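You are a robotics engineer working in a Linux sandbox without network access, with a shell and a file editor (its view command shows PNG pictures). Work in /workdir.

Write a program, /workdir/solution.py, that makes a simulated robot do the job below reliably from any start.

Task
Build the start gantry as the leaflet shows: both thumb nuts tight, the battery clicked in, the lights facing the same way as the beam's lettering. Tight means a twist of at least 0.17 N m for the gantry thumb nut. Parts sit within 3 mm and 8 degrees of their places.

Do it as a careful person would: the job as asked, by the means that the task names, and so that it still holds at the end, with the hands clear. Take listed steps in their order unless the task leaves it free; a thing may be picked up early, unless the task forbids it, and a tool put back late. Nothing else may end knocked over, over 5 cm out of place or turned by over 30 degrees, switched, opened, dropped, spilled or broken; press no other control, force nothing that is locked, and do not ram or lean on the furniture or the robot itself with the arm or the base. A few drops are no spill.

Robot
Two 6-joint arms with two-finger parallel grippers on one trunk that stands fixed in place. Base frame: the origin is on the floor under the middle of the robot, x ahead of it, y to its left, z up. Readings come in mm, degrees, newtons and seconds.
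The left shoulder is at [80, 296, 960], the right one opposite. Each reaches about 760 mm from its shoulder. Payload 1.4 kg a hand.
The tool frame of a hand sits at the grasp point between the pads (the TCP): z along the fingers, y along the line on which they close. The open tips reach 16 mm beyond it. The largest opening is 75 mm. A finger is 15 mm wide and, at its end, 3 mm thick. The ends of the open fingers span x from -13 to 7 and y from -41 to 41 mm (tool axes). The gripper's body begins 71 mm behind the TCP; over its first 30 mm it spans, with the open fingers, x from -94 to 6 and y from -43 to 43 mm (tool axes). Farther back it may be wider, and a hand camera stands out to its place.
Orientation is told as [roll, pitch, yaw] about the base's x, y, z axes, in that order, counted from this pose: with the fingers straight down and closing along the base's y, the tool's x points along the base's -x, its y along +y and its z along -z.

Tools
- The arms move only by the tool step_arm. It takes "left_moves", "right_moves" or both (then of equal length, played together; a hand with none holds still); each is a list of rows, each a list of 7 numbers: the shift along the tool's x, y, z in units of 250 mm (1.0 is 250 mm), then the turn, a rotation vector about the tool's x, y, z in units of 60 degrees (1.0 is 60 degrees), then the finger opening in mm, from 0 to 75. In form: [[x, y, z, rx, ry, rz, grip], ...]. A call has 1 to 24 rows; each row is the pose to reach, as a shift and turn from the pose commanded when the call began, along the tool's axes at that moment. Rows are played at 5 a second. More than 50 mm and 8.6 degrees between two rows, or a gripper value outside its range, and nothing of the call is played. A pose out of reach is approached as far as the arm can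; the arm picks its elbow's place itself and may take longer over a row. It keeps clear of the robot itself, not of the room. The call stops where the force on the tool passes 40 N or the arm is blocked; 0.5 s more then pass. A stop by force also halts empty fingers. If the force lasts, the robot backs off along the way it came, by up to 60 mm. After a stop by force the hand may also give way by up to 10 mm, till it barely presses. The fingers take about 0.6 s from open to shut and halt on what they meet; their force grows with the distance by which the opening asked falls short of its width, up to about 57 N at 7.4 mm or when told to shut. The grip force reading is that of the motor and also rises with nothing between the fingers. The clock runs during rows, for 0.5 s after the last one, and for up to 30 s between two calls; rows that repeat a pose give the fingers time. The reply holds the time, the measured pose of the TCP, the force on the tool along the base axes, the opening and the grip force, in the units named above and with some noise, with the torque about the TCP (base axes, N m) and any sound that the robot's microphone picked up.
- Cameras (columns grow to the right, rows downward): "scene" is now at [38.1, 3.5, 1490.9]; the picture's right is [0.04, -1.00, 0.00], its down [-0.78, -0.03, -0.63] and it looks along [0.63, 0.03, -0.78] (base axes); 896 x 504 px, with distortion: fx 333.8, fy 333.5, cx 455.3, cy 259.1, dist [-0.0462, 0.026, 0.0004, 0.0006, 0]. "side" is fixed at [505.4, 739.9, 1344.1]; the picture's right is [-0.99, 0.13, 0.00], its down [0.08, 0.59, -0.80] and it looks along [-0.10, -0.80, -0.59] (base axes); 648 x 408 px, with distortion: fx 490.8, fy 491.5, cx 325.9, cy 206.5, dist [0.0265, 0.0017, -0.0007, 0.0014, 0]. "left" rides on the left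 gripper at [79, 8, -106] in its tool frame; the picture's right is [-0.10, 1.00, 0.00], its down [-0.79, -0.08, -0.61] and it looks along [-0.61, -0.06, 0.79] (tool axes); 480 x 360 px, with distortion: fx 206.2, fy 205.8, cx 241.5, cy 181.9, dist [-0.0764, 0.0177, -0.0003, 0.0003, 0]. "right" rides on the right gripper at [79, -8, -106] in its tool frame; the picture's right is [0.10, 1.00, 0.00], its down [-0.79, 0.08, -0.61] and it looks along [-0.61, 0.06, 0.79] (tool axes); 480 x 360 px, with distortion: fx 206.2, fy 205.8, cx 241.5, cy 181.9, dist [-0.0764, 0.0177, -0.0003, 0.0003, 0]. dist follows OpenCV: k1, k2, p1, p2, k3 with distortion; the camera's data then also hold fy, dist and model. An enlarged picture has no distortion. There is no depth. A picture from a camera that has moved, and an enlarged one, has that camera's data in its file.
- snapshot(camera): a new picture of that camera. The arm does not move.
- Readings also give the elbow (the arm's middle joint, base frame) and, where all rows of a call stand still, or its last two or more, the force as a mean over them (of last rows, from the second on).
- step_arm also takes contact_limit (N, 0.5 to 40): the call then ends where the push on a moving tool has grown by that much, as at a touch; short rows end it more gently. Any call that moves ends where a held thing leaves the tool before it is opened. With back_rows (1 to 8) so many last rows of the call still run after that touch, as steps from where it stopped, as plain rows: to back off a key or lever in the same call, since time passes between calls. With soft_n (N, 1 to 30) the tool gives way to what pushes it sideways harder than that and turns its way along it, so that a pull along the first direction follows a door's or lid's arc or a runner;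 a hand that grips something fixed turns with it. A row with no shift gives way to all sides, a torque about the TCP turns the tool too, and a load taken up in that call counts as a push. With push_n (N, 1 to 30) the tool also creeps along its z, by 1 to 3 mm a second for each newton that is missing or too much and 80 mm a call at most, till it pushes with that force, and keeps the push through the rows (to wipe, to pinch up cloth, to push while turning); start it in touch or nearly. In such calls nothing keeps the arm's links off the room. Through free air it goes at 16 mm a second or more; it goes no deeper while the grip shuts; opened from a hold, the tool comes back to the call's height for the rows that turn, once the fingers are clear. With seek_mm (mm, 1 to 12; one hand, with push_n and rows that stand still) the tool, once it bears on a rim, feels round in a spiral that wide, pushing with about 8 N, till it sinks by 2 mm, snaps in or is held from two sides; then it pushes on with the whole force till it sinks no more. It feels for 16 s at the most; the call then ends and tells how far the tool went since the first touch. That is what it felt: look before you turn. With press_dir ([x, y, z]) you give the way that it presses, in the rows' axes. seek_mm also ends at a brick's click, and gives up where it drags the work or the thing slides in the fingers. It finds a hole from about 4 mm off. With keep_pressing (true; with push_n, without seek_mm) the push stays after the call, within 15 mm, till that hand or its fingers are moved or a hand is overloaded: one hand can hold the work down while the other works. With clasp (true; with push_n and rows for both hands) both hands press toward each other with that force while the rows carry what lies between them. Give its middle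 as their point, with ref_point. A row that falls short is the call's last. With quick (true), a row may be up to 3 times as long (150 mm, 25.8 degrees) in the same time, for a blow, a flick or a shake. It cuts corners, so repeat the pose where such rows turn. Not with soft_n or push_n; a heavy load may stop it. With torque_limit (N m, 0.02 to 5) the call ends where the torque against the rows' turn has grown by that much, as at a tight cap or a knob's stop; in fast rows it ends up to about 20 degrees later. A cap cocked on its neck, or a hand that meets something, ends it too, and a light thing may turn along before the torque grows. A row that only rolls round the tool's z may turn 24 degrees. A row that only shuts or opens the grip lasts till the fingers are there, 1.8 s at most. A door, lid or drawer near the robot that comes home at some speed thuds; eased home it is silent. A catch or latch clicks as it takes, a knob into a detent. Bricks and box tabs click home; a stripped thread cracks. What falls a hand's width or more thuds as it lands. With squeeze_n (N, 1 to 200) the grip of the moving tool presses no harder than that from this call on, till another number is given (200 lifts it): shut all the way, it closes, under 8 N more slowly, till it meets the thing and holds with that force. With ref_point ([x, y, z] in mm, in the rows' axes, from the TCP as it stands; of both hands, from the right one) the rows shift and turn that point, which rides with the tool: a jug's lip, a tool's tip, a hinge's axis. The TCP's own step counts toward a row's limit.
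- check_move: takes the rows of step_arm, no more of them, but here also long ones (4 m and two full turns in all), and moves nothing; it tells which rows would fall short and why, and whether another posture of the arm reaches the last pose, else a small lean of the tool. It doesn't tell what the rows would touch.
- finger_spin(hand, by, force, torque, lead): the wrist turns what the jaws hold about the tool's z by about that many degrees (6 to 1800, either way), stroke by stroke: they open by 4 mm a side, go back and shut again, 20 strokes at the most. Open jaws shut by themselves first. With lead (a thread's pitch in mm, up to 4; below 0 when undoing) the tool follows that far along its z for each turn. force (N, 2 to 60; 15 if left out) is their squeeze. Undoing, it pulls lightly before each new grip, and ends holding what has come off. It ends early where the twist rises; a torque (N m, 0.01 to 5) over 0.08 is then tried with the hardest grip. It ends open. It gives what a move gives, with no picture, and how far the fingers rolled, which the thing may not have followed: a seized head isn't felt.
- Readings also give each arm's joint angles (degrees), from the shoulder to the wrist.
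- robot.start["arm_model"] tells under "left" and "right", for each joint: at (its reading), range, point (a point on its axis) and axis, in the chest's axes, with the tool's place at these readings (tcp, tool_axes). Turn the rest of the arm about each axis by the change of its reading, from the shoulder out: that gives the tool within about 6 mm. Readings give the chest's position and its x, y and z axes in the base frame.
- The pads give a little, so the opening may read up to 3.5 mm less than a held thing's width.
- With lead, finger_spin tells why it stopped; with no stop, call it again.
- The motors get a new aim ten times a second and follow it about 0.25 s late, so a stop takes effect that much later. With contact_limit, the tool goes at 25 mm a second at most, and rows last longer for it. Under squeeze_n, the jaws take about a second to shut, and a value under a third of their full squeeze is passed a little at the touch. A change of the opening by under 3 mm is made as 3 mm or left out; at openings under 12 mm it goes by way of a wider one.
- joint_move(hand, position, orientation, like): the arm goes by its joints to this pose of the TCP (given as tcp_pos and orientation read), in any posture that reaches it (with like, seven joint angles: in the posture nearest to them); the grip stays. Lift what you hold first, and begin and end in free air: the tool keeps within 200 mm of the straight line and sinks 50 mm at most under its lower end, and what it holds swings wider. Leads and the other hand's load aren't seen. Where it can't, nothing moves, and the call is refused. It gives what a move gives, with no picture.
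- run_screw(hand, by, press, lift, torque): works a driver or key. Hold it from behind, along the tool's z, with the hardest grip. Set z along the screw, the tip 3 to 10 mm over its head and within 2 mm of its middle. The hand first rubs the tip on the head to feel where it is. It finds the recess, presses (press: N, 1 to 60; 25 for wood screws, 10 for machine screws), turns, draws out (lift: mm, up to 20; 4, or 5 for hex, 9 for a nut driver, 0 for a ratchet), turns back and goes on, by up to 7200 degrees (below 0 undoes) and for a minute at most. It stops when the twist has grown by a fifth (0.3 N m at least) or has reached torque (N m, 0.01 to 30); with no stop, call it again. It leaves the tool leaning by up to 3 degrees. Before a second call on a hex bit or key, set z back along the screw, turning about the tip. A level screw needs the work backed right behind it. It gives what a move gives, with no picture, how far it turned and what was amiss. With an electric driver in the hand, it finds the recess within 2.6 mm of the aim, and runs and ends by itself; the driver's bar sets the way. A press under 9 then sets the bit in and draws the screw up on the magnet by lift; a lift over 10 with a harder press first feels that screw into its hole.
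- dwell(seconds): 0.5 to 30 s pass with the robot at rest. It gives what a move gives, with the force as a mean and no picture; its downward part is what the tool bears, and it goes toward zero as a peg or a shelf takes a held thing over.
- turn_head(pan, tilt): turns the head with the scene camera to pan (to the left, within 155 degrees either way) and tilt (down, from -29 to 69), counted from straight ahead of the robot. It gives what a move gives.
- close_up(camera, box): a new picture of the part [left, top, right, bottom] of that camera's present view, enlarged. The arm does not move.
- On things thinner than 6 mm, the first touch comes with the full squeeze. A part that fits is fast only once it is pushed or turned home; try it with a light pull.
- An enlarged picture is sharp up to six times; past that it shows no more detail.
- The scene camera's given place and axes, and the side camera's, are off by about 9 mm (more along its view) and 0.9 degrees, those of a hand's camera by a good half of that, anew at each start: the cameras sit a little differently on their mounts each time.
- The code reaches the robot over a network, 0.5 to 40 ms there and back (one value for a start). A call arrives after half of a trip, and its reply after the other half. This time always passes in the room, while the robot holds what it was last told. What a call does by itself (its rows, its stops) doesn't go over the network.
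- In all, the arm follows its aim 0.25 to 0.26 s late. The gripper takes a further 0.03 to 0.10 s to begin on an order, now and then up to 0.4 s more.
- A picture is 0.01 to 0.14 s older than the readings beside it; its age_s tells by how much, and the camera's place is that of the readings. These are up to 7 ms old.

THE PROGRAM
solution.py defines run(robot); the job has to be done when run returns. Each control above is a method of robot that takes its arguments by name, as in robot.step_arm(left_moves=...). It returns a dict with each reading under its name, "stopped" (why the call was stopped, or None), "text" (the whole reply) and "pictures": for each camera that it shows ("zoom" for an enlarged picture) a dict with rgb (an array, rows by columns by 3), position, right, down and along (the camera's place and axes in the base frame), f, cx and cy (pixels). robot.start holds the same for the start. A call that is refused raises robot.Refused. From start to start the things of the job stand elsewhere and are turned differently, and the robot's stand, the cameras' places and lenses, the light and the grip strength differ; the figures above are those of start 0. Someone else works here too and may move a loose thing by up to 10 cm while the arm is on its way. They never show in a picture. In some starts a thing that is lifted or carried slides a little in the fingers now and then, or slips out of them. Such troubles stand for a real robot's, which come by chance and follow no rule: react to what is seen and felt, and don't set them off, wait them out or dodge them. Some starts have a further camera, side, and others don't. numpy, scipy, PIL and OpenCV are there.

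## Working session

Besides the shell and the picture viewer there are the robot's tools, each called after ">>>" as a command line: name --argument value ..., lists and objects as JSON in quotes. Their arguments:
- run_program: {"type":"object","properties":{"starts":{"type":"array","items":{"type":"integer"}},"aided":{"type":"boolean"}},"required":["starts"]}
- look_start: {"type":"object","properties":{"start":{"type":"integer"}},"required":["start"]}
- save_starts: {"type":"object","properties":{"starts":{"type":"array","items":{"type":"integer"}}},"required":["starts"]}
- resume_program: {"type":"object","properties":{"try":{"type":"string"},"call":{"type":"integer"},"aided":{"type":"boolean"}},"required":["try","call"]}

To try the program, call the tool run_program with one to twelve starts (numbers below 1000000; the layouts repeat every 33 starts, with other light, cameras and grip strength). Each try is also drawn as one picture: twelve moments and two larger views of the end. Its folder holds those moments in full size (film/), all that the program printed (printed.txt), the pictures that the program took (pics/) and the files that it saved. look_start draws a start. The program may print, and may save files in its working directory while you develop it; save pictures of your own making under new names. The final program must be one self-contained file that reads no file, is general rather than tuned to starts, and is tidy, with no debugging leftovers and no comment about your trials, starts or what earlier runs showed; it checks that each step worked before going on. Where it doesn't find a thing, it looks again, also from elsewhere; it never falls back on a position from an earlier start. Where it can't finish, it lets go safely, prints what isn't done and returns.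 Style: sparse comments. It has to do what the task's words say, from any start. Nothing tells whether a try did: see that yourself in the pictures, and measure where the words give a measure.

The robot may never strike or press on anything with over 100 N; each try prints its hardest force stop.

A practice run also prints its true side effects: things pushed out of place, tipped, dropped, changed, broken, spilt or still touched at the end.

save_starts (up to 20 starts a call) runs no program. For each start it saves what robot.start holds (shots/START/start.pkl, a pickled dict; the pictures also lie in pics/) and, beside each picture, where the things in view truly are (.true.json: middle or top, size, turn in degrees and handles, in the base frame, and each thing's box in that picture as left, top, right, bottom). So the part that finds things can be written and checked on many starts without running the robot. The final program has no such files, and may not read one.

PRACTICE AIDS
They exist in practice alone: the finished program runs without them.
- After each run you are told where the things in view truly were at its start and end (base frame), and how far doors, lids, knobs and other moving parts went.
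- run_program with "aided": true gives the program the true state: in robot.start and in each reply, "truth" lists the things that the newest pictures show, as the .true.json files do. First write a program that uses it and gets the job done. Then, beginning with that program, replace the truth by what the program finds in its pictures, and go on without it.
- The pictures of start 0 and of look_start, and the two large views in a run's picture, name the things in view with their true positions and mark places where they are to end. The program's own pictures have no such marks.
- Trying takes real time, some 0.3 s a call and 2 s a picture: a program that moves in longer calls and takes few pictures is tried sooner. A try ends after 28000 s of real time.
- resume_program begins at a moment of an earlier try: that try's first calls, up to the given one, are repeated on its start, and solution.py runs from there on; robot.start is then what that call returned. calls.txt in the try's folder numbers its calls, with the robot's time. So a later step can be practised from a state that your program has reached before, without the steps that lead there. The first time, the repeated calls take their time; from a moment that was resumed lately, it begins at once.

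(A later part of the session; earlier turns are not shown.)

```bash
cd /workdir && ls && wc -l src/*
```

```text
all25.sh
br.sh
build.py
cap.py
ck.py
ckj.py
cmp.py
dev.py
dump.py
ed.py
exp
k0.py
ld.py
lg.sh
mock.py
mont.py
mt.py
pics
replay.py
runs
setd.py
shots
solution.py
src
st.py
start0
t1.py
t10.py
t11.py
t12.py
t13.py
t14.py
t15.py
t16.py
t17.py
t18.py
t19.py
t2.py
t20.py
t21.py
t22.py
t23.py
t24.py
t25.py
t26.py
t27.py
t28.py
t29.py
t3.py
t30.py
t31.py
t32.py
t33.py
t34.py
t35.py
t36.py
t37.py
t38.py
t39.py
t4.py
t40.py
t41.py
t42.py
t43.py
t44.py
t45.py
t46.py
t47.py
t48.py
t49.py
t5.py
t50.py
t51.py
t52.py
t53.py
t54.py
t55.py
t56.py
t57.py
t58.py
t59.py
t6.py
t7.py
t8.py
t9.py
v
   211 src/a_geom.py
   275 src/b_shapes.py
   281 src/c_vision.py
   144 src/d_belief.py
   231 src/e_arm.py
   366 src/f_eyes.py
   322 src/g_plan.py
   429 src/h_job.py
   659 src/i_build.py
  2918 total
```

```bash
cd /workdir && cat src/g_plan.py
```

```text
# ---------------------------------------------------------------- room to move

FINGER = np.array([(16, -4.65, 2.7), (2.4, -16.9, 5.15), (-11, -29.7, 7.6), (-45, -56, 21.7), (-62, -80, 25)])
BODY = np.array([(-44, 0, z, 33) for z in (-110, -140, -170)] + [(90, 0, -118, 24), (60, 0, -125, 14), (35, 0, -128, 14),
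                                                                  (10, 0, -130, 14)], float)
LIMBS = ((1, (0, 0, 264), 50), (2, (80, 0, 50), 45), (2, (160, 0, 60), 42), (3, (0, 0, 0), 45), (3, (35, 0, 55), 38),
         (3, (74, 0, 20), 38), (3, (74, 0, 68), 36))


@functools.lru_cache(32)
def hand_balls(width):
    """Balls that fill the hand, as x, y, z and radius in the tool's frame; the fingers' come first."""
    balls = []
    for z, n in ((14.6, 3), (8.5, 3), (2.4, 4), (-4, 4), (-11, 4), (-21, 4), (-32, 4), (-45, 3)):
        back, thick = (np.interp(z, FINGER[::-1, 0], FINGER[::-1, k]) for k in (1, 2))
        balls += [(x, side * (width + thick) / 2, z, thick / 2) for side in (1, -1)
                  for x in np.linspace(back + thick / 2, 6.5 - thick / 2, n)]
    half = max(43, width / 2 + 25) - 16
    balls += [(x, y, -81, 20) for x in np.linspace(-76, -11, 4) for y in np.linspace(-half, half, 4)]
    return np.vstack([balls, BODY])


FINGER_BALLS = 58


def arm_balls(hand, q, width, load=np.zeros((0, 4))):
    """The middles and radii of the balls that fill an arm and its load, for one set of joint angles or for many."""
    frames, own = links(hand, q), np.vstack([hand_balls(round(width)), load])
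    P = own[:, :3] @ frames[6][..., :3, :3].swapaxes(-1, -2) + frames[6][..., None, :3, 3]
    limbs = np.stack([frames[j][..., :3, :3] @ np.array(p, float) + frames[j][..., :3, 3] for j, p, _ in LIMBS], -2)
    return np.concatenate([P, limbs], -2), np.r_[own[:, 3], [r for _, _, r in LIMBS]]


class Balls:
    """An arm without its fingers, as something that hides things."""

    def __init__(self, hand, q, width):
        P, radii = (a[FINGER_BALLS:] for a in arm_balls(hand, q, width))
        self.P, self.radii = P, radii + 6
        self.centre = (P.min(0) + P.max(0)) / 2
        self.reach = np.linalg.norm(P - self.centre, axis=1).max() + 50

    def hides(self, points, eye):
        rays, d = points - eye, self.P - eye
        lengths = (rays ** 2).sum(1)[:, None]
        along = rays @ d.T
        t = np.clip(along / lengths, 0, 1)
        return ((d ** 2).sum(1) - 2 * t * along + t * t * lengths < self.radii ** 2).any(1)


ROBOT_BLOCKS = [(tf((-75, 0, 446)), np.array([225, 400, 447.0])), (tf((-20, 0, 1250)), np.array([90, 110, 360.0]))]


def block_distance(P, T, half):
    d = abs((P - T[:3, 3]) @ T[:3, :3]) - half
    d, inside = np.maximum(d, 0), np.minimum(np.maximum(np.maximum(d[..., 0], d[..., 1]), d[..., 2]), 0)
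    return np.sqrt(np.einsum('...i,...i', d, d)) + inside


def shape_balls(shape, T):
    """Balls that hold a shape's blocks, in the frame in which it has the pose T."""
    balls = []
    for B, half in shape.blocks:
        pitch = max(np.sort(half)[1], 6) if np.sort(half)[0] > 4 else 6
        counts = np.maximum(np.round(half / pitch), 1).astype(int)
        cells = itertools.product(*(((np.arange(n) + 0.5) / n * 2 - 1) * h for n, h in zip(counts, half)))
        balls += [np.r_[apply(T @ B, p), 0.8 * np.linalg.norm(half / counts)] for p in cells]
    return np.array(balls)


class World:
    """What one arm has to keep clear of, in the robot's frame."""

    def __init__(self, eyes, hand, layout, other_q=None):
        belief, other = eyes.belief, eyes.arms[OTHER[hand]]
        self.hand, self.back = hand, inv(belief.pose('robot'))
        self.table = self.back @ belief.pose('table')
        self.other = [np.concatenate([a[:FINGER_BALLS:3], a[FINGER_BALLS:]])
                      for a in arm_balls(other.hand, other.q if other_q is None else other_q, other.width)]
        self.things = []
        for name, T in layout:
            shape, T = eyes.shape(name), self.back @ T
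            corners = apply(T, shape.corners)
            self.things.append((corners.min(0), corners.max(0), 5 * (name == 'leaflet'),
                                [(T @ B, half) for B, half in shape.blocks]))

    def clearance(self, q, width, load=np.zeros((0, 4)), enough=25):
        """For each set of joint angles, the millimetres to spare; the fingers need least and may go near the table."""
        P, radii = arm_balls(self.hand, q, width, load)
        radii = radii + np.r_[[0] * FINGER_BALLS, [4] * (len(radii) - FINGER_BALLS - len(LIMBS) - len(load)),
                              [0] * len(load), [8] * len(LIMBS)]
        x, y, z = np.moveaxis((P - self.table[:3, 3]) @ self.table[:3, :3], -1, 0)
        z = z - radii
        z[:, :FINGER_BALLS] = np.minimum(5 * z[:, :FINGER_BALLS] - 6, z[:, :FINGER_BALLS] + 6)
        spare = np.minimum(np.minimum(np.minimum(-x, y) - radii - 5, z), enough).ravel()
        P, radii = P.reshape(-1, 3), np.tile(radii, len(q))
        x, y, z, span = *P.T, radii + enough
        robot = [((-300, -400, 0), (150, 400, 1600), 8, ROBOT_BLOCKS)]
        for lo, hi, margin, blocks in self.things + robot:
            near = np.nonzero((z - span < hi[2]) & (x - span < hi[0]) & (x + span > lo[0]) & (y - span < hi[1])
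                              & (y + span > lo[1]))[0]
            for T, half in blocks if len(near) else ():
                spare[near] = np.minimum(spare[near], block_distance(P[near], T, half) - radii[near] - margin)
        Q, sizes = self.other
        near = np.nonzero((y - span < Q[:, 1].max() + 70) & (y + span > Q[:, 1].min() - 70))[0]
        if len(near):
            spare[near] = np.minimum(spare[near], (cdist(P[near], Q) - sizes).min(1) - radii[near] - 20)
        return spare.reshape(len(q), -1).min(1)

    def cost(self, poses, width, rise=30, firm=False, rough=False, slack=0):
        """What it costs to shut the fingers at each pose, to back out of it and to rise from it; infinite if it can't.

        In a firm pose the wrist can bear a hard push down. A rough answer goes by the joints alone."""
        poses = self.back @ poses
        cost, left = np.zeros(len(poses)), np.nonzero(poses[:, 2, 2] < 0.3)[0]
        moves = [(0, 0), (40, 0), (0, rise), (20, 0), (0, rise / 3), (0, rise * 2 / 3)]
        joints, spare, angles = np.full(len(poses), 99.0), np.full(len(poses), 12.0), []
        for back, up in moves[:1 if rough else 6 if rise > 50 else 4]:
            angles.append(np.zeros((len(poses), 6)))
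            angles[-1][left] = ik(self.hand, backed_off(raised(poses[left], up), back))
            joints[left] = np.minimum(joints[left], room(angles[-1][left]) - 5 * rough + min(slack, 3))
            left = left[joints[left] > 2.5]
        if firm:
            cost[left] = wrist_lever(self.hand, angles[0][left]) / (60 + 6 * slack)
            left = left[cost[left] < 1]
        for q, opening in [(q, width) for q in angles] + [(angles[0], max(width - OPENING, 1))] if not rough else ():
            if len(left):
                spare[left] = np.minimum(spare[left], self.clearance(q[left], opening, enough=12) + slack)
                left = left[spare[left] > 0.8]
        total = np.full(len(poses), np.inf)
        cost[left] += 6 / (0.5 + reserve(np.array(angles)[:, left]).min(0))
        total[left] = cost[left] + 5 / (joints[left] - 1) + 3 / spare[left] + 0.5 * (1 + poses[left, 2, 2])
        return total

    def route(self, start, end, width, load=np.zeros((0, 4))):
        """Joint angles to pass on a clear way between two postures; a narrow way only where there is no wide one."""
        for margin in (20, 11, 5):
            path = self.explore(start, end, width, load, margin)
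            if path:
                return path
        raise Trouble(f'no clear way was found for the {self.hand} arm')

    def explore(self, start, end, width, load, margin):
        ends = self.clearance(np.array([start, end]), width, load)
        places = fk(self.hand, np.array([start, end]))[:, :3, 3]

        def shortfall(q):
            away = cdist(fk(self.hand, q)[:, :3, 3], places) + 60 * cdist(q, [start, end])
            needed = (ends - 1.5 - 0.1 * abs(ends) + 0.007 * margin * away).min(1)
            return np.minimum(needed, margin) - self.clearance(q, width, load)

        def length(a, b):
            return abs(b - a) @ JOINT_ARMS

        def clear(a, b):
            return shortfall(np.linspace(a, b, 3 + int(length(a, b) / 22))[1:]).max() <= 0

        def exits(q):
            T = fk(self.hand, q)
            vias = ik(self.hand, np.array([raised(backed_off(T, back), up) for back, up in EXITS]))
            return [[q]] + [[q, via] for via in vias[room(vias) > 0] if clear(q, via)]

        def shortened(path):
            k = next((k for k in range(len(path) - 1, 1, -1) if clear(path[0], path[k])), 1)
            return path[k:k + 1] + (shortened(path[k:]) if k + 1 < len(path) else [])

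        if clear(start, end):
            return [end]
        trees = [exits(start), exits(end)]
        for a, b in sorted(itertools.product(*trees), key=lambda pair: len(pair[0]) + len(pair[1]))[1:]:
            if clear(a[-1], b[-1]):
                return a[1:] + b[::-1]
        random = np.random.default_rng(margin)
        for spread in np.geomspace(0.12, 0.9, 14):
            share = random.uniform(-0.1, 1.1, (40, 1)).clip(0, 1)
            vias = start + share * (end - start) + spread * (random.normal(size=(40, 6)) * (0.5, 0.5, 0.6, 1, 0.7, 0.8)
                                                             - (0, 0.5, 0.3, -0.6, 0, 0))
            vias = vias[room(vias) > 1]
            vias = vias[shortfall(vias) <= -2] if len(vias) else vias
            for via in sorted(vias, key=lambda via: length(start, via) + length(via, end))[:10]:
                joined = []
                for tree in trees:
                    nearest = sorted(tree[1:], key=lambda path: length(path[-1], via))[:2]
                    path = next((path for path in tree[:1] + nearest if clear(path[-1], via)), None)
                    if path:
                        joined.append(path)
                        tree.append(path + [via])
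                if len(joined) == 2:
                    return shortened(joined[0] + [via] + joined[1][::-1])
        return None


EXITS = ((0, 50), (50, 0), (40, 40), (0, 110))
JOINT_ARMS = np.array([450, 450, 400, 250, 170, 110.0])


# ---------------------------------------------------------------- grasps

OPENING = 14
ANGLES = [quarter + angle for quarter in range(0, 360, 90) for angle in (0, 15, 30, 38, 45, 52, 60, 75)]
TIPS = np.array([(6.5, 0, 16), (-4.65, 0, 16), (-16.9, 0, 2.4)])
PAD = np.array([(x, 0, z) for z in np.arange(-13, 16, 2.0) for x in np.arange(-29.5, 6, 2.0)
                if x > np.interp(z, FINGER[::-1, 0], FINGER[::-1, 1])])


class Grasps:
    """The ways to pinch a thing: the tool's pose in its frame, the width between the fingers, and a cost."""

    def __init__(self, thing):
        found = []
        for axis, low, high, points in thing.pinches:
            width, flat = high[axis] - low[axis] + 2, [k for k in range(3) if k != axis]
            low, high = np.array(low)[flat], np.array(high)[flat]

            def area(G):
                on = apply(G, PAD)[:, flat]
                return 4 * np.clip(np.minimum(on - low, high - on).min(1) / 2 + 0.5, 0, 1).sum()

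            signs = (1,) if thing.twins[:, axis, axis].min() < -0.99 else (1, -1)
            for sign, angle in itertools.product(signs, ANGLES):
                y, z = sign * np.eye(3)[axis], -np.eye(3)[flat[1]]
                R = np.c_[np.cross(y, z), y, z] @ ry(angle * RAD)
                poses = [backed_off(tf(point, R), depth) @ tf((max(0, 2.5 - 0.3 * depth), 0, 0))
                         for point in points for depth in (11, 7, 2, -5)]
                if not points:
                    tips = (TIPS @ R.T)[:, 2]
                    height = 3.3 - tips.min() if R[2, 2] < 0.1 else high[1] - 3.3 - tips.max()
                    poses = [max((tf((x, 0, height), R) for x in range(-14, 15)),
                                 key=lambda G: area(G) - G[:3, 2] @ G[:3, 3])]
                found += [(G, width, 90 / min(area(G), 320)) for G in poses
                          if area(G) >= 45 + 15 * bool(points) and self.fits(thing.shape, G, width)]
        self.poses, self.widths, self.costs = (np.array(a) for a in zip(*found))

    @staticmethod
    def fits(shape, G, width):
        for opening, back, least in ((0, 0, -0.5), (OPENING, 0, 2), (OPENING, 15, 2), (OPENING, 30, 2)):
            balls = hand_balls(round(width + opening))
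            P = apply(backed_off(G, back), balls[:, :3])
            radii = balls[:, 3] + 4 * (np.arange(len(balls)) >= FINGER_BALLS)
            if min((block_distance(P, T, half) - radii).min() for T, half in shape.blocks) < least:
                return False
        return True

    def table(self, world, poses, only=None, **needs):
        """The cost of each grasp on the thing at each of these poses."""
        cost = np.full((len(poses), len(self.poses)), np.inf)
        for width in np.unique(self.widths):
            which = np.nonzero((self.widths == width) & (True if only is None else only))[0]
            tools = (np.array(poses)[:, None] @ self.poses[which]).reshape(-1, 4, 4)
            cost[:, which] = world.cost(tools, width + OPENING, **needs).reshape(len(poses), -1)
        return cost

    def shun(self, G, cost):
        """Makes the grasps that are turned like this one dearer."""
        self.costs = self.costs + cost * ((self.poses[:, :3, :3] * G[:3, :3]).sum((1, 2)) > 2.85)

    def above_table(self, T):
        """Which grasps keep the hand above the table."""
        balls = hand_balls(40)
        tools, radii = T @ self.poses, balls[:, 3] + 3.5 * (np.arange(len(balls)) >= FINGER_BALLS)
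        return (tools[:, 2, :3] @ balls[:, :3].T + tools[:, 2, 3:] - radii).min(1) > TABLE + 1.3


def on_beam(T):
    return T[2, 3] > TABLE + TOWER


def plan(worlds, thing, grasps, start, goals, needs, rests, now=None):
    """The first move that leads to a goal: hand, grasp, the twin that it takes, and where to put the thing down first.

    `rests` gives the poses in which it may be put down, by tilt. With the worlds as they are `now`, a first move is
    made in those, and has to end on the table."""
    twins = start @ thing.twins
    picks = {hand: grasps.table(world, twins) + grasps.costs for hand, world in (now or worlds).items()}
    first = np.array([picks[hand].min(0) for hand in worlds])
    last = np.array([grasps.table(world, goals, **needs).min(0) for world in worlds.values()])
    if not (np.isfinite(first).any() and np.isfinite(last).any()):
        return None

    def move(cost, stop):
        h, g = np.unravel_index(cost.argmin(), cost.shape)
        hand = list(worlds)[h]
        return Move(hand, g, thing.twins[picks[hand][:, g].argmin()], stop, cost.min())

    best = move(first + last + (np.inf if now else 0), None)
    if best.cost < first.min() + last.min() + REGRASP:
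        return best
    stops, extra, costs = [], [], []
    for poses, tippy in rests():
        twins = poses[:, None] @ thing.twins
        rough = [[grasps.table(world, twins[:, k], only=grasps.above_table(twins[0, k]), rough=True)
                  for k in range(len(thing.twins))] for world in worlds.values()]
        stops, extra, costs = stops + list(poses), extra + list(tippy), costs + [np.min(rough, axis=1)]
    if not stops:
        return best if np.isfinite(best.cost) else None
    costs, extra, checked = np.concatenate(costs, axis=1), np.array(extra) + REGRASP, set()
    barred = np.array([np.inf if now and on_beam(T) else 0 for T in stops])
    for _ in range(250):
        onward = last
        for _ in range(3):
            then = (costs + (onward + grasps.costs)[:, None]).min((0, 2)) + extra
            onward = np.minimum(last, (costs + then[:, None]).min(1))
        total = costs + first[:, None] + (then + barred)[:, None]
        if total.min() >= best.cost:
            break
        chain = [total.min((0, 2)).argmin()]
        for _ in range(3):
            h, g = np.unravel_index((costs[:, chain[-1]] + onward + grasps.costs).argmin(), last.shape)
            chain += [(costs[h, :, g] + then).argmin()] * int(onward[h, g] < last[h, g])
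        if checked.issuperset(chain):
            return move(total[:, chain[0]], stops[chain[0]])
        for k in set(chain) - checked:
            costs[:, k] = [grasps.table(world, stops[k] @ thing.twins).min(0) for world in worlds.values()]
        checked.update(chain)
        globals().get('DBG', []).append((round(total.min(), 1), chain))  #D
    return best if np.isfinite(best.cost) else None


REGRASP = 2.0
Move = collections.namedtuple('Move', 'hand grasp twin stop cost')
```

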